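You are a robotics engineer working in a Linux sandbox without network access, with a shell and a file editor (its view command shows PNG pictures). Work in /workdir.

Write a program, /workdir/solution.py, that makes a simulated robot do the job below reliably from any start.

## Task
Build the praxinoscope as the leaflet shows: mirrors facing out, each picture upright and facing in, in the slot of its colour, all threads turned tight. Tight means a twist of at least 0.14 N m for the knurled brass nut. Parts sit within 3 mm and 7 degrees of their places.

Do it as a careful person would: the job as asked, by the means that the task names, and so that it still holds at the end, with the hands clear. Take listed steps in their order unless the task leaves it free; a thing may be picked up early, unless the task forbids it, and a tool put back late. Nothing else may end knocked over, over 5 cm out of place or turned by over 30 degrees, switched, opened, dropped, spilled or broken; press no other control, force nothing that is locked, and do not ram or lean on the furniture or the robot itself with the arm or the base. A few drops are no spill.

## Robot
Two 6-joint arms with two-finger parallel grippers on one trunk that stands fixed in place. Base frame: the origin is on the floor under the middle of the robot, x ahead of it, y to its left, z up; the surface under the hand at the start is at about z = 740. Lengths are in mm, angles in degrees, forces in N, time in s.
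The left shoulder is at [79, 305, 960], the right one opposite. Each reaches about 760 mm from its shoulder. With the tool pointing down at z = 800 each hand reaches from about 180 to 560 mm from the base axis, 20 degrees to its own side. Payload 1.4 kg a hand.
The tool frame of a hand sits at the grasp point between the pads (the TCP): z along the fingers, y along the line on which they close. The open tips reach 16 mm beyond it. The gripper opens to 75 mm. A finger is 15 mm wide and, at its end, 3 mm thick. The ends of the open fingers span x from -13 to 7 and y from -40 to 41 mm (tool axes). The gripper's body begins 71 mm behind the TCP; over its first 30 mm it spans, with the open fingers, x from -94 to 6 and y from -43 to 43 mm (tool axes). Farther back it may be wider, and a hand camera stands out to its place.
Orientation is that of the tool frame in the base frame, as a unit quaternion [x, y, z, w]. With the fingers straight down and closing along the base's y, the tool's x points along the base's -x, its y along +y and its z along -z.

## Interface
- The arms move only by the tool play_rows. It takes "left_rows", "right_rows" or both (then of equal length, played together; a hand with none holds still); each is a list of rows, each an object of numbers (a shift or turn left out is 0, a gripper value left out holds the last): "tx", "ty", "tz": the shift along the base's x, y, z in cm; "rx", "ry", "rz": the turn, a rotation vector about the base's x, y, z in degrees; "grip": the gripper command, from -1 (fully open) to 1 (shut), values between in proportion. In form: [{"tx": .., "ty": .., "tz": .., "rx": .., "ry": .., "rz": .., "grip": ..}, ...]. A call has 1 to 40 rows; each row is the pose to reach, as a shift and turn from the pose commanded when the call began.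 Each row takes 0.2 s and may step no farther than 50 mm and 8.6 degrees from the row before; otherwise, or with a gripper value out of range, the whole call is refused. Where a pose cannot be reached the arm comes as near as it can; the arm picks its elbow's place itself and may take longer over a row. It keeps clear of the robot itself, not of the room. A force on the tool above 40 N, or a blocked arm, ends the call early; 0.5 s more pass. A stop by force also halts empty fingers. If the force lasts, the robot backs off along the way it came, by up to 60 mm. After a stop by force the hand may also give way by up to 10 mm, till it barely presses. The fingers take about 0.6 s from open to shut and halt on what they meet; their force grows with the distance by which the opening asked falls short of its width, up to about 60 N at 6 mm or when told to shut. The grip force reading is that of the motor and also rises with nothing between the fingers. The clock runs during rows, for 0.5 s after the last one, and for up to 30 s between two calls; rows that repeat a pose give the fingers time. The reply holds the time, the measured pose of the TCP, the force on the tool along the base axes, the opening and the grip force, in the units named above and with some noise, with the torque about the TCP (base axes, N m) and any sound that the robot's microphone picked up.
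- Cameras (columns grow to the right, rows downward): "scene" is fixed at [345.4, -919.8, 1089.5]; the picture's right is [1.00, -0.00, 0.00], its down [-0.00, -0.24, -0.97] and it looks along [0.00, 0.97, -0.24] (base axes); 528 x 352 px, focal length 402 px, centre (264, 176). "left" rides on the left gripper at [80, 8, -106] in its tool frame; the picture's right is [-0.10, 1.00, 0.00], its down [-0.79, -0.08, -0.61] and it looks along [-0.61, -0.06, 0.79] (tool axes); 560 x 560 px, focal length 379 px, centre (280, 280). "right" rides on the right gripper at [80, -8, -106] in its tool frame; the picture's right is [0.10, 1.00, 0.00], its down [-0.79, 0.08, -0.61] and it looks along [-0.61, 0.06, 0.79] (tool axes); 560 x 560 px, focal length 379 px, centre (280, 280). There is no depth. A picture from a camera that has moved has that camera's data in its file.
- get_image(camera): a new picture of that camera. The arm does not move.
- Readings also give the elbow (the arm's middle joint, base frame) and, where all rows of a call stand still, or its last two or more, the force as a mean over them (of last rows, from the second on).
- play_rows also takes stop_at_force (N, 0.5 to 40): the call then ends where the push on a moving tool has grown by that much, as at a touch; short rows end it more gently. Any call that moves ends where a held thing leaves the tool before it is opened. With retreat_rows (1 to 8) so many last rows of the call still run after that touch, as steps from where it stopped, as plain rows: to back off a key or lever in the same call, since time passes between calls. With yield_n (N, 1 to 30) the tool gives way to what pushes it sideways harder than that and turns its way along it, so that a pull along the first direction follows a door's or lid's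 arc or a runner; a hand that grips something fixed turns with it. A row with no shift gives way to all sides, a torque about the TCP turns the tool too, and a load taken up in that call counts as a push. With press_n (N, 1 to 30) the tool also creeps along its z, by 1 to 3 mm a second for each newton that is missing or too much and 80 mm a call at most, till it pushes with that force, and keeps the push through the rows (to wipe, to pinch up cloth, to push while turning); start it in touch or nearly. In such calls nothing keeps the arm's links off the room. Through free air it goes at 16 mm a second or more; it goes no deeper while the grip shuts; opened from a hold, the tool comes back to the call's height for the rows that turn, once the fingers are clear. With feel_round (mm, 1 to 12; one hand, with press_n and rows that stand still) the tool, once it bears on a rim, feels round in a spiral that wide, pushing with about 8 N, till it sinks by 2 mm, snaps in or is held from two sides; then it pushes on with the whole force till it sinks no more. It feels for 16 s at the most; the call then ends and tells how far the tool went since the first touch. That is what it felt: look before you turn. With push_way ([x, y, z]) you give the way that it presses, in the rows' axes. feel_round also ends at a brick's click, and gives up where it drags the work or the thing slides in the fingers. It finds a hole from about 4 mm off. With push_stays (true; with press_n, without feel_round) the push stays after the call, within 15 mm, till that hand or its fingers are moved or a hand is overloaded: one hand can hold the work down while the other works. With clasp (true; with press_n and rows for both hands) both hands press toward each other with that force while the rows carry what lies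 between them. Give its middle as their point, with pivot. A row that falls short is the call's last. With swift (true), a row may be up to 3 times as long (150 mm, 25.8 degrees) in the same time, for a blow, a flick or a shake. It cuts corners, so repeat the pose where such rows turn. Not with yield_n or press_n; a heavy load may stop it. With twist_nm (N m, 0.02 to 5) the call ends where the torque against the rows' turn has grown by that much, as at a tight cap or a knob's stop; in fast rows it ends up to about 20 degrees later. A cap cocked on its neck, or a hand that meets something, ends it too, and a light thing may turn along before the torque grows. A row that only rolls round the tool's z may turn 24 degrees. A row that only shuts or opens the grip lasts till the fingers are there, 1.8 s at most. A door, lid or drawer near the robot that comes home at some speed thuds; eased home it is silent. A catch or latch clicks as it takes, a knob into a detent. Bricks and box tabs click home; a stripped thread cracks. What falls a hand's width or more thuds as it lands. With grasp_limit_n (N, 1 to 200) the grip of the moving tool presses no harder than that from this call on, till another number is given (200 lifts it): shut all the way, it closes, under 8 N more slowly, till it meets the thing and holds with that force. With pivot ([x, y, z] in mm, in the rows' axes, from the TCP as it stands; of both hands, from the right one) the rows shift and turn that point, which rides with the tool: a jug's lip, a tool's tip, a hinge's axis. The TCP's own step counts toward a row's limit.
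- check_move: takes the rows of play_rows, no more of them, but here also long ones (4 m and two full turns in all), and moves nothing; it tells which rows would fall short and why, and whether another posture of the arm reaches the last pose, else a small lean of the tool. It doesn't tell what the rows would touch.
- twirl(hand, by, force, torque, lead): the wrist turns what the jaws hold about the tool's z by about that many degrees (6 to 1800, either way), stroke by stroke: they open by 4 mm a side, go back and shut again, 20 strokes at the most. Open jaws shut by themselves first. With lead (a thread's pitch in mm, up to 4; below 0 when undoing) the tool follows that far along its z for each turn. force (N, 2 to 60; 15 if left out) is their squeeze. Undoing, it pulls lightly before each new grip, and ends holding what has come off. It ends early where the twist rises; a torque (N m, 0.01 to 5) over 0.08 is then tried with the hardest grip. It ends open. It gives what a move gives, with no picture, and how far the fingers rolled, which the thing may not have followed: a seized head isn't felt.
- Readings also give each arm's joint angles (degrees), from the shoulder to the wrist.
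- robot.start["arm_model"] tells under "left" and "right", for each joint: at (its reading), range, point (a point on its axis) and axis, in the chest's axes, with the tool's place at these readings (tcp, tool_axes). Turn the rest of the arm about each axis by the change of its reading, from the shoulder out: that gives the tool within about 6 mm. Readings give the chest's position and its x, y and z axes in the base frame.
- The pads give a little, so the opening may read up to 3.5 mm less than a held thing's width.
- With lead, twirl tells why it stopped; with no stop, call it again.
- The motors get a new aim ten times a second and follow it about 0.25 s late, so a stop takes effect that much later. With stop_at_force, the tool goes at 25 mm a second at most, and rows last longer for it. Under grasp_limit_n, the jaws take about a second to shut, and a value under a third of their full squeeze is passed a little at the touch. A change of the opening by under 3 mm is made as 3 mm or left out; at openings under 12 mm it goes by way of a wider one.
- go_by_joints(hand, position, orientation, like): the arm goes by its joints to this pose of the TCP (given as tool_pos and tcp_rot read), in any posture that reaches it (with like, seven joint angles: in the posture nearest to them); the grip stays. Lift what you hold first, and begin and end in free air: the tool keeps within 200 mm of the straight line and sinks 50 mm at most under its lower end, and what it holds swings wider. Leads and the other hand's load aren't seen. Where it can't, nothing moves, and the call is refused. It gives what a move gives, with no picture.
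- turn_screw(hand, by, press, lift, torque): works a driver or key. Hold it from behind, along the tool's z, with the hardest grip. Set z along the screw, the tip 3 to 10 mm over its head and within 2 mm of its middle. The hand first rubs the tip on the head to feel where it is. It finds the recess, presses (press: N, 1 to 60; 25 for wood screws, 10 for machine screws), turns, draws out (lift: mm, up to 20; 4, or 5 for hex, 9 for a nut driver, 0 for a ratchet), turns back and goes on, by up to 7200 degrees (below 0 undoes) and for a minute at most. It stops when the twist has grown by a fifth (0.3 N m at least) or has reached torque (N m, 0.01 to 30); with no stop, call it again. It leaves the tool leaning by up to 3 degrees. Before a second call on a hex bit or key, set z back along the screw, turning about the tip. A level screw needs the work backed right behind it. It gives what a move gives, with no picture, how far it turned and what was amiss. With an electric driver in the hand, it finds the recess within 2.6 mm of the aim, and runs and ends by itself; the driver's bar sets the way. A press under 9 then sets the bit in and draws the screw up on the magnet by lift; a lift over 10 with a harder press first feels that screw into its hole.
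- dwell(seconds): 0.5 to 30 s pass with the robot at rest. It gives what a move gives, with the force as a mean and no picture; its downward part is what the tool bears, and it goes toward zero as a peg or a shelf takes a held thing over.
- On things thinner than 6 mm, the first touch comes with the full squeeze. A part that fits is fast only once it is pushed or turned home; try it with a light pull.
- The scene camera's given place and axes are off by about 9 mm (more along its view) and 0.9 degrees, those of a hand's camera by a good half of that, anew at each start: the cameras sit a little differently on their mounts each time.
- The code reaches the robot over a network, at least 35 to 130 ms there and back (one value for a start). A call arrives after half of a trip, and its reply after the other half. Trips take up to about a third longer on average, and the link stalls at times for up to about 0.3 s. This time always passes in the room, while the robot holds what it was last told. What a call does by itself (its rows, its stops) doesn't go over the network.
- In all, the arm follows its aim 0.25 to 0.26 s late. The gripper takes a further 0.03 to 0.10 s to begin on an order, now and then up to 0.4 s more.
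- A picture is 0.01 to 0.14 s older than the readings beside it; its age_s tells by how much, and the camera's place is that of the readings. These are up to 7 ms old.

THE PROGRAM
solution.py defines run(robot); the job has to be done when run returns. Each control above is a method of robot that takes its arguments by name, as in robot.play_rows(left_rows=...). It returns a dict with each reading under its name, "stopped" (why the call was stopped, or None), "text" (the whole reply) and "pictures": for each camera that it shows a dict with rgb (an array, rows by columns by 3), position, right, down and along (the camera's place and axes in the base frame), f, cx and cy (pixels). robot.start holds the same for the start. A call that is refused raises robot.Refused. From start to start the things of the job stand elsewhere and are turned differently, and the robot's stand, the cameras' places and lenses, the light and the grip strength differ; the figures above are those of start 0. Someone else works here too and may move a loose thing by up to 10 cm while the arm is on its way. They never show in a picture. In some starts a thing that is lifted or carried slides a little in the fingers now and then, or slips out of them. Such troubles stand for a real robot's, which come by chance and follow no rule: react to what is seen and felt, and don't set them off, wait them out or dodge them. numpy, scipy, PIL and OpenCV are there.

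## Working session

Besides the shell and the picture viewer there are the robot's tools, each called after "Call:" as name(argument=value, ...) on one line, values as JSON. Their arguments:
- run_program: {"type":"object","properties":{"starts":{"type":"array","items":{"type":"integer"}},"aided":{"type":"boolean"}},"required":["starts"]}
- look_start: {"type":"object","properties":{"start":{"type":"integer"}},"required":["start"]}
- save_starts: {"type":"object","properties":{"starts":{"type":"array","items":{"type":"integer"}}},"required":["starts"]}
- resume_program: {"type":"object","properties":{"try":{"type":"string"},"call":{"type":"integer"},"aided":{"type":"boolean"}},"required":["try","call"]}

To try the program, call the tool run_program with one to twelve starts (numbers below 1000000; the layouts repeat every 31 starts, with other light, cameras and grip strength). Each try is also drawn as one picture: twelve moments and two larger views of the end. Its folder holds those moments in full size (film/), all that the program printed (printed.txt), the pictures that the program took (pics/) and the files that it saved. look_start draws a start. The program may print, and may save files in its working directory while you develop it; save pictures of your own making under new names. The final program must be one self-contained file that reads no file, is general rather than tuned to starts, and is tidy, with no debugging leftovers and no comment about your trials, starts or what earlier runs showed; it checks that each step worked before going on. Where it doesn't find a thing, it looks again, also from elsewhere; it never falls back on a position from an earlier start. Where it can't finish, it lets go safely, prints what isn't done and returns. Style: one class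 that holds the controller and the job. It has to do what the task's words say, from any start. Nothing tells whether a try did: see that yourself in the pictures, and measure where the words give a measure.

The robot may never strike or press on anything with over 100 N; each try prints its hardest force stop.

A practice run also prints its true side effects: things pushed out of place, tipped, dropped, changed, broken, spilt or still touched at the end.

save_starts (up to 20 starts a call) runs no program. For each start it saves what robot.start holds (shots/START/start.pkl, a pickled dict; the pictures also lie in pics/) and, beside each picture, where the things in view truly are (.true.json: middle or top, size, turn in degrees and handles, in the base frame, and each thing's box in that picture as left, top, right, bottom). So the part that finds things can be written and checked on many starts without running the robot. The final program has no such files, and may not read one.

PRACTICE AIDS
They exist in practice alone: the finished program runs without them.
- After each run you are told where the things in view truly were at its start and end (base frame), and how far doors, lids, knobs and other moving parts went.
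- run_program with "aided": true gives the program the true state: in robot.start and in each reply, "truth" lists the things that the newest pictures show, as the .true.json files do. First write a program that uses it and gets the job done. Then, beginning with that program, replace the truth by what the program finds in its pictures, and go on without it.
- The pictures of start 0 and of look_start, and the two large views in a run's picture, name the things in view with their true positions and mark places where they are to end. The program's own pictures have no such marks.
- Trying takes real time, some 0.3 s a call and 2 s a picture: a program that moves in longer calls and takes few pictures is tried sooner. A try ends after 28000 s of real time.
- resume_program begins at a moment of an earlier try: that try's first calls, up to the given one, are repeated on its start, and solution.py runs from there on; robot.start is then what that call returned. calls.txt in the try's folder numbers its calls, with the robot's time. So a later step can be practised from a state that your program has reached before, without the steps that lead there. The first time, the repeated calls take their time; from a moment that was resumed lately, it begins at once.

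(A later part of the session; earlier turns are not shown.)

```bash
cd /workdir; cat src/f_hands.py src/g_spindle.py
```

```text
    # -------------------------------------------------------------- handling round parts

    def sight(self, view, name, loose=4.0):
        """Notes where a picture shows a part that should be in it; tells whether it was there."""
        thing, best = self.things[name], Bag(score=0.0, count=0)
        for x, y, turned in [(0, 0, 0), *product((-4, 0, 4), (-4, 0, 4), (0, -4, 4) if "drum" in self.mounted else [0])]:
            found = self.refit(view, name, thing.pose @ shift(x, y) @ spin(turned), 2 if best.count else loose)
            if found.count:
                found = self.refit(view, name, found.pose, 1.5)
            best = max(best, found, key=lambda option: (option.score, option.count))
            if best.score > 0.62 or best.count <= 20:
                break
        log("  sight", name, best.score, best.count, change(thing.pose, best.pose) if best.count else None, (x, y, turned))
        show(view, best)
        if best.score > 0.5 and best.count > 20:
            thing.pose = best.pose
        elif best.count > 20 and not self.seek(name, [view]):
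            self.lost[name] = thing.pose[:3, 3]
        return name not in self.lost

    def inspect(self, view):
        """Refits what the hand holds, which may have slid or swung between the pads."""
        arm, held = view.arm, view.arm.held
        down = -self.tool(arm)[2, :3] * (1, 0, 1)
        rates, best = carried(inv(held.pose) @ shift(*PINCH)), None
        small = held.name in ("bearing", "nut")
        covariance = rates @ spread(1.0, 0.3, 1.0, 0.4, 0.4 if small else 1.5, 0.4) @ rates.T
        for slid, swung in product((0, 3), [0]) if small else product((0, 4, 8, 12, 16, 20), (0, -5, 5, -10, 10)):
            guess = shift(*PINCH) @ frame(slid * down, turn((0, swung, 0))) @ shift(*-PINCH) @ held.pose
            found = fit(view, inv(arm.mount) @ guess, covariance, held.shape, None, (8, 5, 3, 2))
            found.merit = found.score - 0.003 * (slid + abs(swung))
            best = found if best is None or found.merit > best.merit else best
            if best.score > 0.85 * held.score:
                break
        log("  inspect", held.name, best.score, best.count, np.linalg.inv(rates) @ change(held.pose, arm.mount @ best.pose), slid, swung)
        show(view, best, True)
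        if best.score > 0.4:
            held.pose, held.score = arm.mount @ best.pose, best.score

    def strain(self, arm, poses):
        """How awkward some poses are for an arm: infinite where one is out of reach."""
        worst, joints = 0.0, None
        for pose in poses:
            joints = solve(arm, pose, joints)
            if joints is None:
                return np.inf
            room = np.minimum(joints - arm.limits[:, 0], arm.limits[:, 1] - joints)
            cramped = (max(20 - body_room(arm, joints), 0) / 9) ** 2 + (max(arm.steady - joints[2], 0) / 7) ** 2
            worst = max(worst, cramped + np.sum(ramp(room, np.array([10, 10, 25, 8, 20, 12]), 0) ** 2))
        return worst

    def plan_release(self, arm, hold, goals, solids=()):
        """The goal to which an arm best brings a round part, and the part's turn there.

        A goal is a pose, a cost and the stations, in its own axes, that the part has to pass.
        """
        best, hold = Bag(cost=np.inf), landing(hold)
        for goal in sorted(goals, key=lambda goal: goal.cost):
            stretch = apart(goal.pose, shift(*arm.points[0]))
            if stretch > 540 + 5 * (180 - tilt_of(hold)):
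                continue
            ahead = self.heading(arm, goal.pose[:3, 3]) - bearing_of(-(goal.pose @ inv(hold))[:3, 0])
            for roll in (0, 30, -30, 60, -60, 85, -85, 100, -100):
                cost = goal.cost + (roll / 130) ** 2
                poses = [goal.pose @ station @ spin(ahead + roll) @ inv(hold) for station in goal.stations]
                if cost < best.cost:
                    cost += self.strain(arm, poses)
                if cost < best.cost:
                    cost += (max(10 - self.clearance(arm, poses[:1], solids, 50)[0], 0) / 5) ** 2
                if cost < best.cost:
                    best = Bag(cost=cost, pose=goal.pose @ spin(ahead + roll))
        return best

    def plan_grip(self, name, goals, leans):
        """The arm, the tool's pose in a part's axes and the opening by which it gets to one of some goals."""
        thing, part, options, onward = self.things[name], PARTS[name], [], {}
        for arm, yaw, lean in product(self.arms.values(), range(0, 360, 15), leans):
            grip = round_grip(part, yaw, lean)
            pose = thing.pose @ grip
            roll = wrap(bearing_of(-pose[:3, 0]) - self.heading(arm, pose[:3, 3]))
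            stretch = np.linalg.norm(pose[:2, 3] - 140 * pose[:2, 2] - arm.points[0, :2])
            if abs(roll) < 120 and stretch < 560:
                cost = (lean / 30) ** 2 + (roll / 130) ** 2 + ((180 - tilt_of(pose)) / 60) ** 2 + (stretch / 600) ** 4
                options.append((cost, arm, lean, grip))
        solids, ground = self.obstacles([name]), placed(self.board, shape(solids=GROUND)).solids
        best = Bag(cost=np.inf)
        for cost, arm, lean, grip in sorted(options, key=lambda option: option[0]):
            pose = thing.pose @ grip
            way = [pose, pose @ shift(z=-30), pose @ shift(z=-60), shift(z=35) @ pose]
            if cost + onward.get((arm.name, lean), 0) > min(best.cost, 12):
                continue
            cost += self.strain(arm, way)
            if cost < best.cost:
                if (arm.name, lean) not in onward:
                    onward[arm.name, lean] = self.plan_release(arm, inv(grip), goals).cost
                cost += onward[arm.name, lean]
            for margin in (20, 10):
                if cost < best.cost and self.clearance(arm, [pose], ground, part.width + margin)[0] > 0.5:
                    room = self.clearance(arm, way, solids, part.width + margin).min()
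                    total = cost + (margin < 20) * 0.5 + (max(10 - room, 0) / 5) ** 2
                    if total < best.cost and room > 1:
                        best = Bag(cost=total, arm=arm, grip=grip, gap=part.width + margin, lean=lean)
        return best

    def fetch(self, name, goals, leans=ANY_LEAN, lift=35.0):
        """Picks up a round part so that it can be brought to one of some goals; returns the arm."""
        thing, part = self.things[name], PARTS[name]
        for _ in range(4):
            plan, expected = self.plan_grip(name, goals, leans), thing.pose
            if np.isinf(plan.cost):
                raise Failed(f"no hand can take the {name} where it lies")
            arm = plan.arm
            log("fetch", name, arm.name, plan.cost, plan.gap, "lean", plan.lean, thing.pose[:3, 3])
            self.travel(arm, thing.pose @ plan.grip @ shift(z=-60), plan.gap)
            if not self.sight(self.look(arm), name):
                self.find(name)
            elif apart(thing.pose, expected) < 8:
                break
        else:
            raise Failed(f"the {name} is not where it was seen")
        rotation = (expected @ plan.grip)[:3, :3]
        grip = frame(plan.grip[:3, 3], thing.pose[:3, :3].T @ rotation)
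        grip[:3, 3] += (plan.grip[:3, :3] - grip[:3, :3]) @ PINCH
        self.move(arm, thing.pose @ grip @ shift(z=-20), 0.7)
        if not self.sight(self.look(arm), name, 2) or apart(thing.pose, expected) > 12:
            raise Failed(f"the {name} is not where it was seen")
        self.grasp(arm, name, thing.pose, thing.pose @ grip, part)
        arm.load = part.weight
        self.move(arm, shift(z=lift) @ self.tool(arm), 0.3)
        self.inspect(self.look(arm))
        return arm

    def grasp(self, arm, name, where, pose, part):
        """Brings the open fingers to a pose and shuts them on the part that lies there."""
        opening = arm.gap
        self.move(arm, shift(z=1) @ pose, 0.3)
        self.settle(arm, pose, tolerance=0.8, tries=3)
        log("  before closing", change(pose, self.tool(arm)))
        self.fingers(arm, force=part.force)
        log("  closed", arm.gap, change(pose, self.tool(arm)))
        if not max(part.width - 4.5, 1.5) < arm.gap < part.width + 1.5:
            self.fingers(arm, opening)
            self.withdraw(arm)
            raise Failed(f"the fingers missed the {name}")
        hold = inv(self.tool(arm)) @ where
        pinched = apply(inv(where) @ pose, PINCH)
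        hold[1, 3] -= apply(hold, pinched)[1]
        arm.held = Bag(name=name, pose=hold, shape=part.shape, width=part.width, score=0.75)

    def let_go(self, arm, margin=14.0, back=45.0):
        """Opens the fingers and draws the hand back."""
        arm.load = 0.0
        width, arm.held = arm.held.width, None
        self.move(arm, self.tool(arm))
        self.fingers(arm, width + margin)
        self.withdraw(arm, back)

    def withdraw(self, arm, back=45.0):
        """Draws the hand back along the fingers, as far as the arm reaches."""
        for share in (1, 0.7, 0.4):
            pose = self.tool(arm) @ shift(z=-back * share)
            if solve(arm, pose, arm.joints) is not None:
                return self.move(arm, pose, 0.5)

    def carry(self, name, goals):
        """Moves a round part to one of some places on the board."""
        self.set_down(self.fetch(name, goals), goals)

    def set_down(self, arm, goals):
        name = arm.held.name
        plan = self.plan_release(arm, arm.held.pose, goals, self.obstacles())
        if np.isinf(plan.cost):
            raise Failed(f"there is no place for the {name}")
        self.travel(arm, shift(z=22) @ plan.pose @ inv(landing(arm.held.pose)), speed=0.7 - arm.load / 20)
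        self.inspect(self.look(arm))
        for height in (12, -1.5):
            self.move(arm, shift(z=height) @ plan.pose @ inv(landing(arm.held.pose)), 0.25)
        self.things[name].pose = plan.pose
        log("  set down", change(plan.pose, self.tool(arm) @ arm.held.pose))
        self.let_go(arm, 20, 60)
        if not self.sight(self.look(arm), name):
            self.find(name)

    def spots(self, name):
        """Free places on the board for a part, the cheaper the better a hand gets it from there to the spindle."""
        part, solids, goals = PARTS[name], self.solids([name]), []
        bases = [shift(*self.left.points[0])]
        if name in STACK and any(self.plan_release(self.right, inv(round_grip(part, 0, lean)), [self.on_spindle(name)]).cost < 1.5
                                 for lean in part.leans):
            bases.append(shift(*self.right.points[0]))
        for x, y in product(*map(np.arange, BOARD_LOW + 25, BOARD_HIGH - 25, (20, 20))):
            pose = self.board @ shift(x, y)
            room = distance(apply(pose, [(0, 0, 5)]), solids) - max(part.radius, 28)
            if room > 10 and apart(pose, self.things[name].pose) > 40:
                cost = (min(abs(apart(pose, base) - 350) for base in bases) / 150) ** 2 + 10 / min(room, 50)
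                cost += 3 * (apart(pose, self.site) < part.room + 10) + apart(pose, self.things[name].pose) / 1000
                goals.append(Bag(pose=pose, cost=cost, stations=SET_DOWN))
        return goals

    def make_ready(self, name):
        """Moves a part till a hand can take it from where it lies to the spindle."""
        for _ in range(4):
            if self.plan_grip(name, [self.on_spindle(name)], PARTS[name].leans).cost < 4:
                return
            self.carry(name, self.spots(name))
        raise Failed(f"the {name} cannot be brought within reach")

    def place_foot(self):
        """Clears the site and stands the foot on it."""
        for name in STACK:
            if apart(self.things[name].pose, self.site) < PARTS[name].room:
                self.carry(name, self.spots(name))
        for _ in range(3):
            if apart(self.things["foot"].pose, self.site) < 18 and tilt_of(self.things["foot"].pose) < 3:
                return
            self.carry("foot", [Bag(pose=self.site, cost=0.0, stations=SET_DOWN)])
        raise Failed("the foot does not come to stand on its site")

    def find(self, name):
        """Looks again for a part, from other places and beginning where it was last seen, till it shows."""
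        places, views = [apply(self.board, (x, y, 0)) for y in range(-330, 560, 125) for x in (-10, 160)], []
        if name in self.lost:
            last = np.array([*self.lost[name][:2], BOARD_Z])
            places = [last, *sorted(places, key=lambda place: np.linalg.norm(place - last))]
        for number, place in enumerate(places):
            arm = self.left if place[1] > 0 else self.right
            if arm.held:
                arm = self.other(arm)
            for roll in (0, 80, -80) if number == 0 else (0,):
                pose = self.vantage(arm, place, 330, self.heading(arm, place) + roll)
                if pose is None:
                    continue
                self.travel(arm, pose)
                views.append(self.look(arm))
                self.find_racks(views[-1])
                log("find", name, place, roll); show(views[-1])
                if name not in PARTS and len(views) == 3: raise RuntimeError("plate lost")
                if name in PARTS and len(views) > 1 and (self.seek_on_spindle(name, views[-2:]) or self.seek(name, views[-4:])):
                    return
        raise Failed(f"the {name} is nowhere to be seen")

    # -------------------------------------------------------------- the spindle

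    def choose_site(self):
        """Where the foot goes: between the racks, clear of the trunk and well within the left arm's reach."""
        sites = [self.board @ shift(max(20, 345 - self.board[0, 3]), y) for y in range(10, 100, 5)]
        return next((site for site in sites if apart(site, shift(*self.left.points[0])) < 410), sites[-1])

    def on_spindle(self, name):
        """The goal of a part that goes down the spindle."""
        stations = [(PARTS[name].seat, TWIST), (SPINDLE_TOP + 15, 0), (SPINDLE_TOP - 5, TWIST),
                    (SPINDLE_TOP - 5, -70 if name == "nut" else -TWIST)]
        return Bag(pose=self.site, cost=0.0, stations=[shift(z=height) @ spin(twist) for height, twist in stations])

    def height(self, arm):
        """How far above the foot's underside a held part is."""
        return (inv(self.things["foot"].pose) @ self.tool(arm) @ arm.held.pose)[2, 3]

    def over_spindle(self, arm, height, offset=(0, 0), twist=0.0):
        """The tool pose that has a held part upright at a height on the spindle's line."""
        place = apply(self.things["foot"].pose, (*offset, height))
        return frame(place) @ spin(arm.held.turn + twist) @ inv(arm.held.pose)

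    def bring_to_tip(self, name):
        """Fetches a part and holds it just over the spindle's tip; returns the arm."""
        part = PARTS[name]
        self.make_ready(name)
        goals = [self.on_spindle(name)]
        if name == "drum":
            plan = self.plan_grip(name, goals, part.leans)
            pose = self.plan_release(plan.arm, inv(plan.grip), goals).pose
            self.travel(plan.arm, pose @ shift(z=SPINDLE_TOP + 8) @ plan.grip)
            if not self.sight(self.look(plan.arm), "foot"):
                self.find("foot")
        arm = self.fetch(name, goals, part.leans)
        arm.held.turn = bearing_of(self.plan_release(arm, arm.held.pose, goals).pose[:3, 0])
        self.travel(arm, self.over_spindle(arm, SPINDLE_TOP + 15), speed=0.7)
        for loose in (4, 2):
            view = self.look(arm)
            self.inspect(view)
            if name != "drum" and not self.sight(view, "foot", loose):
                raise Failed("the spindle is not where it was seen")
            if loose == 4:
                self.move(arm, self.over_spindle(arm, SPINDLE_TOP + 5), 0.3)
                self.settle(arm, self.over_spindle(arm, SPINDLE_TOP - 1), arm.held.pose[:3, 3], 1, 3, above=4.5)
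        return arm

    def thread(self, arm, depth=5.0):
        """Gets a held part's bore so deep over the spindle's tip, feeling round about where it does not go at once."""
        rings = [(0, 0), *((2.0, angle) for angle in range(0, 360, 60)), *((3.7, angle) for angle in range(15, 360, 30))]
        bore = arm.held.pose[:3, 3]
        for radius, angle in rings:
            offset = apply(spin(angle), (radius, 0, 0))[:2]
            self.settle(arm, self.over_spindle(arm, SPINDLE_TOP - 1, offset), bore, above=4.5)
            self.dip(arm, bore, self.height(arm) - SPINDLE_TOP + 6)
            dipped = self.height(arm) - SPINDLE_TOP
            if self.height(arm) < SPINDLE_TOP - 1.5:
                self.move(arm, self.over_spindle(arm, SPINDLE_TOP - depth - 6, offset), 0.1)
            log("  thread", offset, dipped, self.height(arm) - SPINDLE_TOP)
            if self.height(arm) < SPINDLE_TOP - depth:
                return
            self.move(arm, self.over_spindle(arm, SPINDLE_TOP + 4, offset), 0.2)
        raise Failed(f"the {arm.held.name} does not go onto the spindle")

    def slide_down(self, arm, seat):
        """Works a held part down to its seat, twisting it to and fro so that it does not bind."""
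        foot, idle = self.things["foot"], 0
        while idle < 3:
            start, steps = self.height(arm), [arm.joints]
            offset = (inv(foot.pose) @ self.tool(arm) @ arm.held.pose)[:2, 3] / 2
            for row, twist in enumerate(TWIST * np.array([1, 2, 3, 2, 1, 0, -1, -2, -3, -2, -1, 0]) / 3):
                height = max(start - 4 - 1.3 * row, seat - 4)
                steps.append(solve(arm, self.over_spindle(arm, height, offset, twist), steps[-1]))
                if steps[-1] is None:
                    raise Failed(f"the {arm.name} arm cannot follow the spindle")
            self.follow(arm, steps[1:])
            log("  slide", self.height(arm) - seat, offset)
            if start - self.height(arm) < 1:
                idle += 1 if start > seat + 3 else 3
        if self.height(arm) > seat + 4:
            raise Failed(f"the {arm.held.name} sticks on the spindle")

    def assemble(self):
        """Counts all that has been mounted and seated as part of the foot's shape."""
        parts = [placed(shift(z=PARTS[name].seat), PARTS[name].shape) for name in self.mounted if name != "nut"]
        for plate in self.plates:
            if plate.slot is not None:
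                whole = plate_shape(plate.kind)
                clear = whole.edges[:, 2] > (PLATE_HEIGHT - 1 if plate.kind == "mirror" else SLOT_MOUTH - SLOT_FLOOR)
                parts.append(placed(seated_pose(plate.kind, plate.slot), shape([whole.edges[clear]], whole.solids)))
        self.things["foot"].shape = joined(PARTS["foot"].shape, *parts)

    def threaded(self, pose):
        """Whether a part at a pose has the spindle through its bore."""
        offset = (inv(self.things["foot"].pose) @ pose)[:3, 3]
        return np.hypot(*offset[:2]) < 8 and COLLAR - 6 < offset[2] < SPINDLE_TOP - 1.5

    def seek_on_spindle(self, name, views):
        """Looks along the spindle for a part that was lost near it; tells whether it is there."""
        if name not in STACK or name not in self.lost or apart(shift(*self.lost[name]), self.things["foot"].pose) > 50:
            return False
        best = Bag(score=0.0)
        for height in np.arange(PARTS[name].seat, SPINDLE_TOP, 3.0):
            pose = self.things["foot"].pose @ shift(z=height)
            if name == "drum":
                pose = views[0].pose @ drum_turn(views[0], inv(views[0].pose) @ pose)[0]
            fits = [self.refit(view, name, pose, 1.5) for view in views]
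            score = np.mean([found.score for found in fits])
            if score > best.score:
                best = Bag(score=score, pose=max(fits, key=lambda found: found.score).pose)
        log("  on spindle", best.score)
        if best.score > 0.45:
            self.things[name].pose = best.pose
            del self.lost[name]
        return best.score > 0.45

    def mount(self, name):
        """Slides a part down the spindle."""
        if name in self.mounted:
            return
        part, foot, thing, arm = PARTS[name], self.things["foot"], self.things[name], None
        self.site = frame(stood(foot.pose)[:3, 3])
        if not self.threaded(thing.pose):
            arm = self.bring_to_tip(name)
            self.thread(arm)
        elif change(foot.pose, thing.pose)[2] > part.seat + 4:
            arm = self.fetch(name, [self.on_spindle(name)], part.leans, lift=0)
            arm.held.turn = bearing_of(thing.pose[:3, 0])
        if arm:
            self.slide_down(arm, part.seat)
            thing.pose = self.tool(arm) @ arm.held.pose
        if name == "drum":
            foot.pose = foot.pose @ spin(bearing_of((inv(foot.pose) @ thing.pose)[:3, 0]))
        del self.things[name]
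        self.mounted.append(name)
        self.assemble()
        if arm:
            self.let_go(arm, 14, 60)
            if not self.sight(self.look(arm), "foot"):
                raise Failed("the foot is not where it was seen")
```

```bash
cd /workdir; cat src/h_plates.py
```

```text
    # -------------------------------------------------------------- mirrors and tiles

    def slot(self, kind, k, turned=0.0):
        """The pose of a plate in its slot, with the drum turned on by an angle."""
        return self.things["foot"].pose @ spin(turned) @ seated_pose(kind, k)

    def plate_arm(self, kind):
        return self.left if kind == "mirror" else self.right

    def leaned(self, arm, pose, hold):
        """The tool pose that has a plate at a pose, but tipped toward the arm's base as far as its reach needs."""
        for angle in range(0, 16, 3):
            tool = frame(pose[:3, 3], self.outward(arm, pose[:3, 3], angle) @ pose[:3, :3]) @ inv(hold)
            if self.strain(arm, [tool]) < 0.5:
                break
        return tool

    def slot_strain(self, kind, slot, grip):
        """How awkward it is to bring a plate down between its neighbours into a slot."""
        arm = self.plate_arm(kind)
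        above = self.leaned(arm, slot @ shift(z=OVER_PLATES), inv(grip))
        return self.strain(arm, [slot @ grip, slot @ shift(z=18) @ grip]) + self.strain(arm, [above]) / 2

    def draws(self, rack, turned=0):
        """The good ways to draw a plate from a rack by its faces; its play there lets it tip a little."""
        arm, ways = self.plate_arm(rack.kind), []
        for grip in PLATES[rack.kind].grips:
            options = []
            for tilt in (0, 2, 4):
                pose = self.board @ rack.pose @ tipped(-tilt) @ spin(turned) @ grip
                options.append((tilt / 10 + self.strain(arm, [pose, pose @ shift(z=-grip_depth(grip) - 12)]), tilt))
            ways.append(Bag(grip=grip, cost=min(options)[0], tilt=min(options)[1]))
        return [way for way in ways if way.cost < min(min(other.cost for other in ways) + 1.5, 3)]

    def sight_rack(self, view, rack, loose=2.0):
        """Notes where a close picture shows a rack; tells whether it was there."""
        part, best = placed(inv(rack.pose), self.rack_shapes()), Bag(score=0.0)
        for x, y, turned in [(0, 0, 0.3), *product((0, -6, 6, -12, 12), (0, -6, 6), [0.8])]:
            found = self.measure(view, part, rack.seen @ shift(x, y), (loose, loose, 5 * turned, turned, turned, turned),
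                                 self.held_solids(view), (int(4 + 3 * loose), 6, 3, 2))
            best = max(best, found, key=lambda option: option.score)
            if best.score > 0.55:
                break
        log("  rack", best.score, best.count, change(rack.seen, best.pose), (x, y)); show(view, best)
        if best.score > 0.45:
            rack.seen = best.pose
        return best.score > 0.45

    def sight_standing(self, view, plate, where, screens):
        """Fits a plate that stands, and may lean, in a rack or a slot."""
        return max((self.measure(view, plate_shape(plate.kind), where, (0.5, 1, 0.2, 0.2, 4, 0.7), screens,
                                 start=where @ tipped(lean)) for lean in (0, -5, 5)), key=lambda found: found.score)

    def hover(self, arm, plate, stance, gap):
        """Brings the open hand to a pose in the axes of a plate's rack; returns the plate's pose as seen from there."""
        rack = plate.rack
        rack.seen = self.board @ rack.pose
        for _ in range(3):
            expected = rack.seen
            self.travel(arm, expected @ stance, gap)
            view = self.look(arm)
            if not self.sight_rack(view, rack):
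                raise Failed(f"the rack of {plate.name} is not seen")
            if apart(expected, rack.seen) < 4:
                break
        found = self.sight_standing(view, plate, rack.seen,
                                    placed(rack.seen, rack_shape(plate.kind)).solids + self.solids([plate.name]))
        log("  racked", found.score, found.count, change(rack.seen, found.pose)); show(view, found)
        if found.score < 0.35:
            self.lost[plate.name], plate.rack = rack.seen[:3, 3], None
            raise Failed(f"{plate.name} is not in its rack")
        return found.pose

    def take_plate(self, plate, way):
        """Draws a plate out of its rack by its faces."""
        arm, rack, stance = self.plate_arm(plate.kind), plate.rack, tipped(-way.tilt) @ spin(plate.turned)
        log("take", plate.name, rack.pose[:2, 3], way.cost, "tilt", way.tilt)
        found = self.hover(arm, plate, stance @ way.grip @ shift(z=-grip_depth(way.grip) - 12), 22 + 1.6 * way.tilt)
        where = rack.seen @ shift(y=change(rack.seen, found)[1]) @ stance
        self.grasp(arm, plate.name, where, where @ way.grip, PLATES[plate.kind])
        arm.held.pose, plate.rack, plate.tries = flat_between_pads(arm.held.pose), None, 0
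        self.move(arm, self.tool(arm) @ shift(z=-25), 0.3)

    def present(self, arm):
        """Holds the back of a plate up to the other hand's camera, beside the drum; returns that picture."""
        observer, side, options = self.other(arm), np.sign(arm.points[0, 1]), []
        place = self.things["foot"].pose[:3, 3] + (20, 145 * side, 90)
        for yaw in side * np.arange(30, 121, 15):
            vantage = self.vantage(observer, place + (0, 0, 30), 330, yaw, 40)
            for askew in (0, 15, -15, 30, -30, 45, -45) if vantage is not None else ():
                pose = frame(place) @ spin(yaw + 180 + askew) @ inv(arm.held.pose)
                options.append(Bag(cost=self.strain(arm, [pose]) + self.strain(observer, [vantage]) / 2 + (askew / 25) ** 2
                                   + ((abs(yaw) - 75) / 90) ** 2, pose=pose, vantage=vantage, yaw=yaw, askew=askew))
        best = min(options, key=lambda option: option.cost, default=Bag(cost=np.inf))
        if np.isinf(best.cost):
            raise Failed(f"{arm.held.name} cannot be shown to the other hand")
        log("  present", best.cost, best.yaw, best.askew)
        self.travel(arm, best.pose, speed=0.8)
        self.travel(observer, best.vantage, alone=False)
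        return self.look(observer)

    def measure_hold(self, arm, view):
        """Finds how a plate sits between the pads, from where the other hand's picture has it against the finger."""
        held, guess = arm.held, inv(view.pose) @ self.tool(arm)
        finger = finger_side(arm.gap, np.sign(inv(guess)[1, 3]))
        hand = max((fit(view, guess, spread(4, 3, 4, 0.5, 0.5, 0.5), shape([finger.edges]), guess @ shift(x, 0, z), (6, 4, 2, 2))
                    for x, z in product((0, -4, 4), repeat=2)), key=lambda found: found.score)
        rates, best = carried(inv(held.pose) @ shift(*PINCH)), Bag(score=0.0)
        for slid, swung in product((0, -4, 4, 8, 12, 16, 20), (0, -6, 6, -12, 12, -18, 18)):
            hold = shift(*PINCH) @ frame((0, 0, slid), turn((0, swung, 0))) @ shift(*-PINCH) @ held.pose
            found = fit(view, hand.pose @ hold, rates @ spread(2.5, 0.1, 2.5, 0.2, 3, 0.2) @ rates.T, held.shape, None,
                        (6, 4, 2, 2), placed(inv(hold), finger).solids)
            best = max(best, found, key=lambda option: option.score)
        log("  hold", hand.score, best.score, best.count, change(guess, hand.pose), np.linalg.inv(rates) @ change(held.pose, inv(hand.pose) @ best.pose)); show(view, hand, True); show(view, best, True)
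        LOG.keep(self, arm, view)
        if min(hand.score, best.score) > 0.45:
            return flat_between_pads(inv(hand.pose) @ best.pose)
        return held.pose

    def lower(self, arm, pose, speed):
        """Goes down to a pose; tells whether the way was free."""
        self.move(arm, pose, speed)
        short = self.tool(arm)[2, 3] - pose[2, 3]
        if 3.5 < short < 9:
            self.dip(arm, arm.held.pose[:3, 3], short)
        return self.tool(arm)[2, 3] < pose[2, 3] + 3.5

    def insert(self, arm, plate, seat, mouth, sight):
        """Lowers a held plate to the floor of a slot; seat tells its pose there, and sight looks for the slot anew."""
        held, point = arm.held, arm.held.pose[:3, 3]

        def at(level, offset=(0, 0)):
            pose = seat() @ shift(*offset, level)
            return self.leaned(arm, pose, held.pose) if level > mouth + 10 else pose @ inv(held.pose)

        def height():
            return change(seat(), self.tool(arm) @ held.pose)[2]

        def aim(loose):
            view = self.look(arm)
            if held.width > 10:
                self.inspect(view)
            if not sight(view, loose=loose):
                raise Failed(f"the slot for {plate.name} is not where it was seen")

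        aim(4)
        for _ in range(3 if plate.tries else 1):
            offset, plate.tries = SLOT_SEARCH[plate.tries % len(SLOT_SEARCH)], plate.tries + 1
            levels = (mouth + 28, mouth + 6) if height() > mouth + 36 else (mouth + 6,)
            if not all(self.lower(arm, at(level), 0.4) for level in levels):
                log("  BLOCKED", change(seat(), self.tool(arm) @ held.pose))
                break
            aim(2)
            self.settle(arm, at(mouth - 0.5, offset), point, above=3.5)
            log("  hover", offset, change(seat(), self.tool(arm) @ held.pose))
            self.dip(arm, point, min(height() - mouth + 5, 10))
            log("  dipped", change(seat(), self.tool(arm) @ held.pose))
            for reached, goal in ((mouth - 1.5, mouth - 8), (mouth - 4, -2)):
                if height() < reached:
                    self.lower(arm, at(goal, offset), 0.1)
                    log("  down", change(seat(), self.tool(arm) @ held.pose))
            if height() < 2.5:
                plate.tries = 0
                return
        for level in (mouth + 8, mouth + 28):
            if height() < level - 3:
                self.move(arm, at(level), 0.4)
        raise Failed(f"{plate.name} does not go into its slot")

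    def seat_plate(self, arm, plate, k):
        """Brings a held plate into a slot of the drum and lets go of it."""
        slot = partial(self.slot, plate.kind, k)
        hold = self.measure_hold(arm, self.present(arm))
        if plate.tries:
            arm.held.pose = hold
        self.travel(arm, self.leaned(arm, slot() @ shift(z=OVER_PLATES), arm.held.pose), speed=0.8)
        self.insert(arm, plate, slot, SLOT_MOUTH - SLOT_FLOOR, partial(self.sight, name="foot"))
        plate.slot = k
        self.assemble()
        self.let_go(arm, 11, 45)
        view = self.look(arm)
        self.sight(view, "foot", 2)
        found = self.sight_standing(view, plate, slot(), self.solids(["foot"]))
        log("  seated", found.score, found.count, change(slot(), found.pose)); show(view, found)

    def tell_tiles(self):
        """Gives each tile the number of the slot that has its colour."""
        tiles = [plate for plate in self.plates if plate.kind == "tile"]
        scores, top = np.zeros((8, 8)), line((0, -26, PLATE_HEIGHT), (0, 26, PLATE_HEIGHT), 16)[:, :3]
        for view in self.views:
            if view.racks is not None:
                points = np.array([apply(view.racks @ tile.rack.pose, top) for tile in tiles])
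                seen = in_view(view, points.reshape(-1, 3)).reshape(8, -1)
                for k, colour in enumerate(SLOT_COLOURS):
                    scores[k] += (sample(colour_map(view, colour), project(view, points)) * seen).mean(1)
        for k, number in zip(*linear_sum_assignment(scores, maximize=True)):
            tiles[number].colour, tiles[number].name = k, f"tile {k + 1}"

    def best_turn(self, kind, k, grips):
        """The turn of the drum that brings a slot, and as many as may be of the next ones, within reach."""
        angles = np.arange(-180, 180, 15)
        costs = np.array([min(self.slot_strain(kind, self.slot(kind, k, angle), grip) for grip in grips) for angle in angles])
        runs = np.cumprod([np.roll(costs, 3 * later) < 0.7 for later in range(8 - k)], axis=0).sum(0)
        return angles[np.argmin(costs - runs + np.abs(angles) / 120)]

    def turn_drum(self, angle):
        """Turns the drum some way toward an angle, by a plate that sits in it."""
        best, sweep = Bag(cost=np.inf), np.linspace(0, angle, 2 + int(abs(angle) / 15))
        handles = [(plate, grip) for plate in self.plates if plate.slot is not None for grip in PLATES[plate.kind].grips]
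        for (plate, grip), arm in product(handles, [arm for arm in self.arms.values() if not arm.held]):
            worst = 0.0
            for reached in sweep:
                pose = self.slot(plate.kind, plate.slot, reached) @ grip
                worst = max(worst, self.strain(arm, [pose, shift(z=grip_depth(grip) + 10) @ pose]))
                cost = worst + abs(angle - reached) / 30 + 0.3 * (arm is not self.plate_arm(plate.kind))
                if worst > 1:
                    break
                if reached and cost < best.cost:
                    best = Bag(cost=cost, arm=arm, grip=grip, plate=plate, angle=reached)
        if np.isinf(best.cost):
            raise Failed("the drum cannot be turned")
        arm, foot, slot = best.arm, self.things["foot"], partial(self.slot, best.plate.kind, best.plate.slot)
        log("turn drum", angle, best.angle, arm.name, best.plate.name)
        self.travel(arm, shift(z=grip_depth(best.grip) + 10) @ slot() @ best.grip, 16)
        if not self.sight(self.look(arm), "foot"):
            raise Failed("the drum is not where it was seen")
        self.grasp(arm, best.plate.name, slot(), slot() @ best.grip, PLATES[best.plate.kind])
        arm.held, start, steps = None, inv(foot.pose) @ self.tool(arm), [arm.joints]
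        for reached in np.linspace(0, best.angle, 2 + int(abs(best.angle) / 4))[1:]:
            step = solve(arm, foot.pose @ spin(reached) @ start, steps[-1])
            if step is None:
                break
            steps.append(step)
        self.follow(arm, steps)
        foot.pose = foot.pose @ spin(bearing_of((inv(foot.pose) @ self.tool(arm) @ inv(start))[:3, 0]))
        self.fingers(arm, 15)
        self.withdraw(arm, grip_depth(best.grip) + 15)
        if not self.sight(self.look(arm), "foot"):
            raise Failed("the drum is not where it was seen")

    def fit_plate(self, plate):
        """Moves a plate from wherever it is into its slot."""
        arm = self.plate_arm(plate.kind)
        if not (arm.held and arm.held.width < 10) and not (plate.rack and self.draws(plate.rack)):
            self.shelve(plate)
        ways = [Bag(grip=inv(arm.held.pose), cost=0.0)] if arm.held else self.draws(plate.rack, plate.turned)
        taken = [other.slot for other in self.plates if other.kind == plate.kind]
        slots = [k for k in range(8) if k not in taken and plate.colour in (k, None)]
        for _ in range(4):
            options = [Bag(k=k, way=way, cost=self.slot_strain(plate.kind, self.slot(plate.kind, k), way.grip))
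                       for k, way in product(slots, ways)]
            best = min(options, key=lambda option: option.cost + option.way.cost / 2)
            if best.cost < 2:
                if not arm.held:
                    self.take_plate(plate, best.way)
                return self.seat_plate(arm, plate, best.k)
            self.turn_drum(self.best_turn(plate.kind, best.k, [way.grip for way in ways]))
        raise Failed(f"the slot for {plate.name} cannot be brought within reach")

    # -------------------------------------------------------------- plates that cannot be taken by their faces

    def edge_grips(self, pose):
        """The tool poses, in a plate's axes, that take it by its side edges with the finger tips above the ground."""
        ground, tips = placed(self.board, shape(solids=GROUND)).solids, np.vstack(finger_corners(44))
        for angle, side in product(range(0, 360, 10), (0, 180)):
            rotation = turn((0, angle, 0)) @ facing(side)
            tool = pose @ frame((0, 0, 32) - rotation @ PINCH, rotation)
            if tool[2, 2] < -0.62:
                for _ in range(3):
                    tool[2, 3] += max(0.6 - distance(apply(tool, tips), ground), 0)
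                yield inv(pose) @ tool

    def plan_rack(self, arm, plate, grip):
        """The empty rack within easy reach in which an arm best stands a plate that it has by its edges."""
        best, solids = Bag(cost=np.inf), self.obstacles([plate.name])
        for rack, turned in product(self.spare_racks(plate), (0, 180)):
            pose = self.board @ rack.pose @ spin(turned) @ grip
            way = [pose, shift(z=30) @ pose, pose @ shift(z=-40)]
            cost = rack.cost + ((180 - tilt_of(pose)) / 50) ** 2
            if cost < best.cost and pose[2, 2] < -0.55:
                cost += self.strain(arm, way)
                if cost < best.cost:
                    room = self.clearance(arm, way, solids, EDGEWISE[plate.kind].width + 14, bare=True).min()
                    cost += (max(10 - room, 0) / 5) ** 2
                    if cost < best.cost and room > 1:
                        best = Bag(cost=cost, rack=rack, turned=turned)
        return best

    def spare_racks(self, plate):
        """The empty racks from which a plate can be drawn by its faces; each gets the cost of that."""
        racks = [rack for rack in self.racks
                 if rack.kind == plate.kind and not any(other.rack is rack for other in self.plates)]
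        for rack in racks:
            if rack.cost is None:
                rack.cost = min([way.cost for way in self.draws(rack)] + [np.inf])
        return [rack for rack in racks if rack.cost < 3]

    def plan_edges(self, plate, pose, onward):
        """The arm and the grip by which a plate is best taken by its edges; onward tells the cost of what follows."""
        best, solids, gap = Bag(cost=np.inf), self.obstacles([plate.name]), EDGEWISE[plate.kind].width + 14
        ground = placed(self.board, shape(solids=GROUND)).solids
        for grip, arm in product(self.edge_grips(pose), self.arms.values()):
            tool = pose @ grip
            way = [tool, tool @ shift(z=-25), tool @ shift(z=-50), shift(z=30) @ tool]
            cost = ((180 - tilt_of(tool)) / 50) ** 2 + self.strain(arm, way)
            if cost < best.cost and self.clearance(arm, [tool], ground, gap)[0] > 0.3:
                room = self.clearance(arm, way, solids, gap).min()
                cost += (max(8 - room, 0) / 4) ** 2
                if cost < best.cost and room > 0.5:
                    cost += onward(arm, plate, grip).cost
                    if cost < best.cost:
                        best = Bag(cost=cost, arm=arm, grip=grip, gap=gap)
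        return best

    def take_edges(self, plate):
        """Draws a plate out of its rack by its edges; returns the arm."""
        plan = self.plan_edges(plate, self.board @ plate.rack.pose @ spin(plate.turned), self.plan_rack)
        if np.isinf(plan.cost):
            raise Failed(f"no hand can take {plate.name}")
        arm = plan.arm
        log("take edges", plate.name, arm.name, plan.cost, 180 - tilt_of(plan.grip))
        where = self.hover(arm, plate, spin(plate.turned) @ plan.grip @ shift(z=-50), plan.gap) @ spin(plate.turned)
        self.grasp(arm, plate.name, where, where @ plan.grip, EDGEWISE[plate.kind])
        plate.rack = None
        self.move(arm, shift(z=30) @ self.tool(arm), 0.3)
        self.inspect(self.look(arm))
        return arm

    def shelve(self, plate):
        """Takes a plate by its edges and stands it in a rack from which it can be drawn by its faces."""
        arm = self.holder(plate.name) or self.take_edges(plate)
        plan = self.plan_rack(arm, plate, inv(arm.held.pose))
        if np.isinf(plan.cost):
            raise Failed(f"there is no rack for {plate.name}")
        rack = plan.rack
        rack.seen = self.board @ rack.pose
        log("shelve", rack.pose[:2, 3], plan.turned, plan.cost)
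        self.travel(arm, rack.seen @ shift(z=30) @ spin(plan.turned) @ inv(arm.held.pose), speed=0.7)
        self.insert(arm, plate, lambda: rack.seen @ spin(plan.turned), RACK_MOUTH, partial(self.sight_rack, rack=rack))
        plate.rack, plate.turned = rack, plan.turned
        self.let_go(arm, 14, 40)
```

```bash
cd /workdir; cat src/i_nut.py src/j_job.py; cat solution.py; cat dev/harness.py dev/logger.py
```

```text
    # -------------------------------------------------------------- the nut

    def upright(self, arm, roll, height=NUT_GRIP):
        """The pose of an upright hand on the spindle's line, rolled from the arm's heading."""
        place = apply(self.things["foot"].pose, (0, 0, height))
        return frame(place, facing(self.heading(arm, place) + roll))

    def roll_of(self, arm):
        return wrap(bearing_of(-self.tool(arm)[:3, 0]) - self.heading(arm, self.things["foot"].pose[:3, 3]))

    def roll_to(self, arm, roll, height=NUT_GRIP):
        """Rolls an upright hand about the spindle as far as it gets; tells the twist against a clockwise turn."""
        steps, start = [arm.joints], self.roll_of(arm)
        for angle in [*np.linspace(start, roll, 3 + int(abs(roll - start) / 5))[1:], roll]:
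            joints = solve(arm, self.upright(arm, angle, height), steps[-1])
            if joints is None:
                break
            steps.append(joints)
        return self.follow(arm, steps[1:] or steps)[f"{arm.name}_wrist_torque"][2]

    def stroke(self, arm):
        """The longest run of rolls, clockwise, through which an arm can turn the nut."""
        runs = [[]]
        for roll in range(100, -101, -10):
            if self.strain(arm, [self.upright(arm, roll), self.upright(arm, roll, NUT_GRIP + 25)]) < 1:
                runs[-1].append(roll)
            else:
                runs.append([])
        return max(runs, key=len)

    def start_nut(self):
        """Sets the nut on the spindle's tip and gives it its first turn."""
        if "nut" in self.mounted:
            return
        foot, nut, arm = self.things["foot"], self.things["nut"], None
        self.site = frame(stood(foot.pose)[:3, 3])
        if not self.threaded(nut.pose):
            arm = self.bring_to_tip("nut")
            self.thread(arm, 1.8)
            self.roll_to(arm, -100, change(foot.pose, self.tool(arm))[2] - 3)
            nut.pose = self.tool(arm) @ arm.held.pose
        self.nut_height = change(foot.pose, self.things.pop("nut").pose)[2]
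        self.mounted.append("nut")
        if arm:
            self.let_go(arm, 16, 25)

    def nut_gap(self, view):
        """How far the nut is from its seat; notes where the foot is, too."""
        if not self.sight(view, "foot", 2):
            raise Failed("the spindle is not where it was seen")
        part, foot = PARTS["nut"], self.things["foot"]
        found = max((self.measure(view, part.shape, foot.pose @ shift(z=self.nut_height + step), (0.4, 0.4, 1.5, 0.3, 0.3, 1))
                     for step in (0, -3, 3)), key=lambda found: found.score)
        log("  nut", found.score, found.count, change(foot.pose, found.pose)[2] - part.seat)
        show(view, found)
        if found.score < 0.33:
            raise Failed("the nut is not seen on the spindle")
        self.nut_height = change(foot.pose, found.pose)[2]
        return self.nut_height - part.seat

    def tighten(self):
        """Runs the nut down stroke by stroke till the twist has grown well beyond what counts as tight."""
        arm = max(self.arms.values(), key=lambda arm: len(self.stroke(arm)))
        rolls, part, free = self.stroke(arm), PARTS["nut"], []
        if len(rolls) < 4:
            raise Failed("no hand can turn the nut")
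        self.travel(arm, self.upright(arm, rolls[0], NUT_GRIP + 25), part.width + 16)
        self.nut_gap(self.look(arm))
        self.move(arm, self.upright(arm, rolls[0]), 0.3)
        for _ in range(7000 // (rolls[0] - rolls[-1])):
            gap, twists = self.nut_gap(self.look(arm)), []
            self.settle(arm, self.upright(arm, self.roll_of(arm)), tolerance=1.2, tries=2)
            self.fingers(arm, force=35)
            if abs(arm.gap - part.width + 1) > 2.5:
                raise Failed("the fingers missed the nut")
            arm.load, fine = -4.0, gap < 1.6 and len(free) > 0
            for roll in np.linspace(rolls[0], rolls[-1], 1 + (rolls[0] - rolls[-1]) // (6 if fine else 30))[1:]:
                twists.append(self.roll_to(arm, roll))
                grown = np.mean(twists[-3:]) - np.percentile(free or [0.12], 40)
                if len(twists) > 2 and grown > TIGHTENED:
                    break
            log("  stroke", grown, np.array(twists), apply(self.tool(arm), PINCH) - self.things["foot"].pose[:3, 3])
            free += twists if gap > 1.0 else []
            arm.load = 0.0
            self.move(arm, self.tool(arm))
            self.fingers(arm, part.width + 16)
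            if grown > TIGHTENED:
                self.withdraw(arm, 25)
                if self.nut_gap(self.look(arm)) > 2.5:
                    raise Failed("the nut binds short of its seat")
                return
            self.roll_to(arm, rolls[0])
        raise Failed("the nut does not come tight")

    # -------------------------------------------------------------- the job

    def take_stock(self):
        """Finds all parts and tells the tiles apart."""
        self.survey()
        for name in PARTS:
            if not self.seek(name, self.views):
                self.find(name)
        self.tell_tiles()
        self.site = self.choose_site()

    def fit_plates(self, kind, count):
        """Goes on till so many plates of a kind sit in the drum; one that needs a spare rack waits for it."""
        def order(plate):
            ready = self.spare_racks(plate) or plate.rack and self.draws(plate.rack)
            return not self.holder(plate.name), not ready, plate.colour or 0

        plates = [plate for plate in self.plates if plate.kind == kind]
        while sum(plate.slot is not None for plate in plates) < count:
            self.fit_plate(min((plate for plate in plates if plate.slot is None), key=order))

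    def park(self):
        for arm in self.arms.values():
            self.travel(arm, PARKED[arm.name], alone=False)

    def steps(self):
        """What has to be done, in the leaflet's order."""
        return [("finding the parts", self.take_stock), ("the foot", self.place_foot),
                ("the bearing", partial(self.mount, "bearing")), ("the drum", partial(self.mount, "drum")),
                *((f"{kind} {count} of 8", partial(self.fit_plates, kind, count))
                  for kind in ("mirror", "tile") for count in range(1, 9)),
                ("the cap", partial(self.mount, "cap")), ("the nut", self.start_nut),
                ("tightening the nut", self.tighten), ("clearing the hands", self.park)]

    def recover(self):
        """Gets the hands clear after a step that failed, and notes what they have lost."""
        for arm in self.arms.values():
            held = arm.held
            if held and (self.emptied(arm) or self.threaded(self.tool(arm) @ held.pose)):
                self.lost[held.name], arm.held = (self.tool(arm) @ held.pose)[:3, 3], None
                if held.name in self.things:
                    self.things[held.name].pose = shift(*self.lost[held.name][:2], BOARD_Z)
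            arm.load = arm.load if arm.held else 0.0
            if arm.held:
                self.follow(arm, self.path(arm, arm.joints, self.lifted(arm, arm.joints, self.tool(arm)[2, 3] + 25), 0.3,
                                           straight=False))
                if held.name in PARTS:
                    self.set_down(arm, self.spots(held.name))
            elif self.tool(arm)[2, 3] < 930:
                self.fingers(arm, arm.gap + 11)
                self.withdraw(arm, 40)

    def attempt(self, name, step):
        """Does a step, and tries again from what is then seen where it fails; tells whether it worked."""
        for number in range(8):
            try:
                if number:
                    self.recover()
                for part in list(self.lost):
                    self.find(part)
                step()
                return True
            except (Failed, self.robot.Refused) as trouble:
                print(f"{name}: {trouble}")
                log("FAILED", name, trouble); LOG.failed(self, name)
        return False
import sys; sys.path.insert(0,'/workdir/dev')
from harness import *
def run(robot):
    b=begin(robot,level=1)
    go(b)
import sys,time,traceback,pickle,glob,os
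from prax import *; from rec import *; import prax
def begin(robot,resume=None,level=3):
    sys.stdout=LOG.file=open("log.txt","w",buffering=1); LOG.level=level
    r=Recorder(robot); t0=time.time()
    if isinstance(resume,list):
        def gap(c):
            d=pickle.load(open(glob.glob(f'/workdir/runs/{c[0]}*/state_{c[1]}.pkl')[0],'rb'))
            return sum(np.abs(np.array(robot.start[f'{n}_joint angles'])[JOINTS]-a.joints).sum() for n,a in d['arms'].items())
        resume=min(resume,key=gap)
    if resume:
        b=Builder.__new__(Builder); b.__dict__.update(pickle.load(open(glob.glob(f'/workdir/runs/{resume[0]}*/state_{resume[1]}.pkl')[0],'rb'))); b.robot=r; r.n=resume[1]; [a.__dict__.setdefault('steady',0.0) for a in b.arms.values()]
    else: b=Builder(r)
    LOG.clock=lambda:f"[{r.n} {r.last.get('clock')} {time.time()-t0:.0f}]"
    return b
def checkpoint(b,label=''):
    d={k:v for k,v in b.__dict__.items() if k not in('robot','views')}; d['views']=[]
    pickle.dump(d,open(f'state_{b.robot.n}.pkl','wb')); log('CHECKPOINT',b.robot.n,label)
def truth(b,*names):
    for t in b.robot.truth or []:
        if any(n in t['name'] for n in names): log('   truth',t['name'],t['centre'],t['yaw'],t['tilt'],t['foot_top_z'])
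def forces(b,arm):
    o=b.robot.last; return [o.get(f'{arm.name}_{k}') for k in('wrist_force','wrist_torque','finger_gap','grasp_force')]
def go(b,first=None,last=None):
    LOG.failed=lambda b,name:checkpoint(b,'failed '+name)
    try:
        steps=b.steps(); names=[n for n,_ in steps]
        for name,step in steps[names.index(first) if first else 0:]:
            if not b.attempt(name,step): raise RuntimeError('gave up '+name)
            checkpoint(b,name)
            if name==last: break
    except Exception: traceback.print_exc(file=sys.stdout); checkpoint(b,'crashed'); show(b.look(b.left)); show(b.look(b.right))
def keep(b,arm,v):
    pickle.dump(dict(view={k:(x.astype(np.float16) if k=='rgb' else x) for k,x in vars(v).items() if k not in('arm','drawn','hsv')},arm=arm.name,gap=arm.gap,held=b.tool(arm)@arm.held.pose,tool=b.tool(arm),kind=arm.held.name.split()[0],name=arm.held.name,truth=b.robot.truth),open(f'obs_{b.robot.n}.pkl','wb'))
LOG.keep=keep


LOG = Bag(keep=lambda b,arm,view:None, failed=lambda b,name:None, level=1, file=None, clock=lambda: "", shots=0)
def log(*items, level=1):
    if level <= LOG.level:
        np.set_printoptions(precision=2, suppress=True, linewidth=220)
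        print(LOG.clock(), *[round(float(i), 2) if isinstance(i, (float, np.floating)) else i for i in items], file=LOG.file, flush=True)


def show(view, found=None, camera=False):
    if not LOG.file: return
    im = cv2.resize(np.clip(view.rgb, 0, 255).astype(np.uint8), None, fx=2, fy=2, interpolation=cv2.INTER_CUBIC)
    if getattr(view, "drawn", None) is not None: im = view.drawn
    else: LOG.shots += 1; view.number = LOG.shots
    if found is not None and found.count:
        pose = found.pose if camera else inv(view.pose) @ found.pose
        for p, m in zip((project(view, apply(pose, found.edges[:, :3])) + .5) * 2 - .5, found.matches):
            if np.abs(p).max() < 1e4: cv2.circle(im, (int(round(p[0])), int(round(p[1]))), 1, (0, 255, 0) if m > .4 else (255, 0, 255), -1)
    view.drawn = im
    cv2.imwrite(f"v{view.number:03d}.jpg", im[:900, :, ::-1], [1, 88]); log("      picture", view.number)
```

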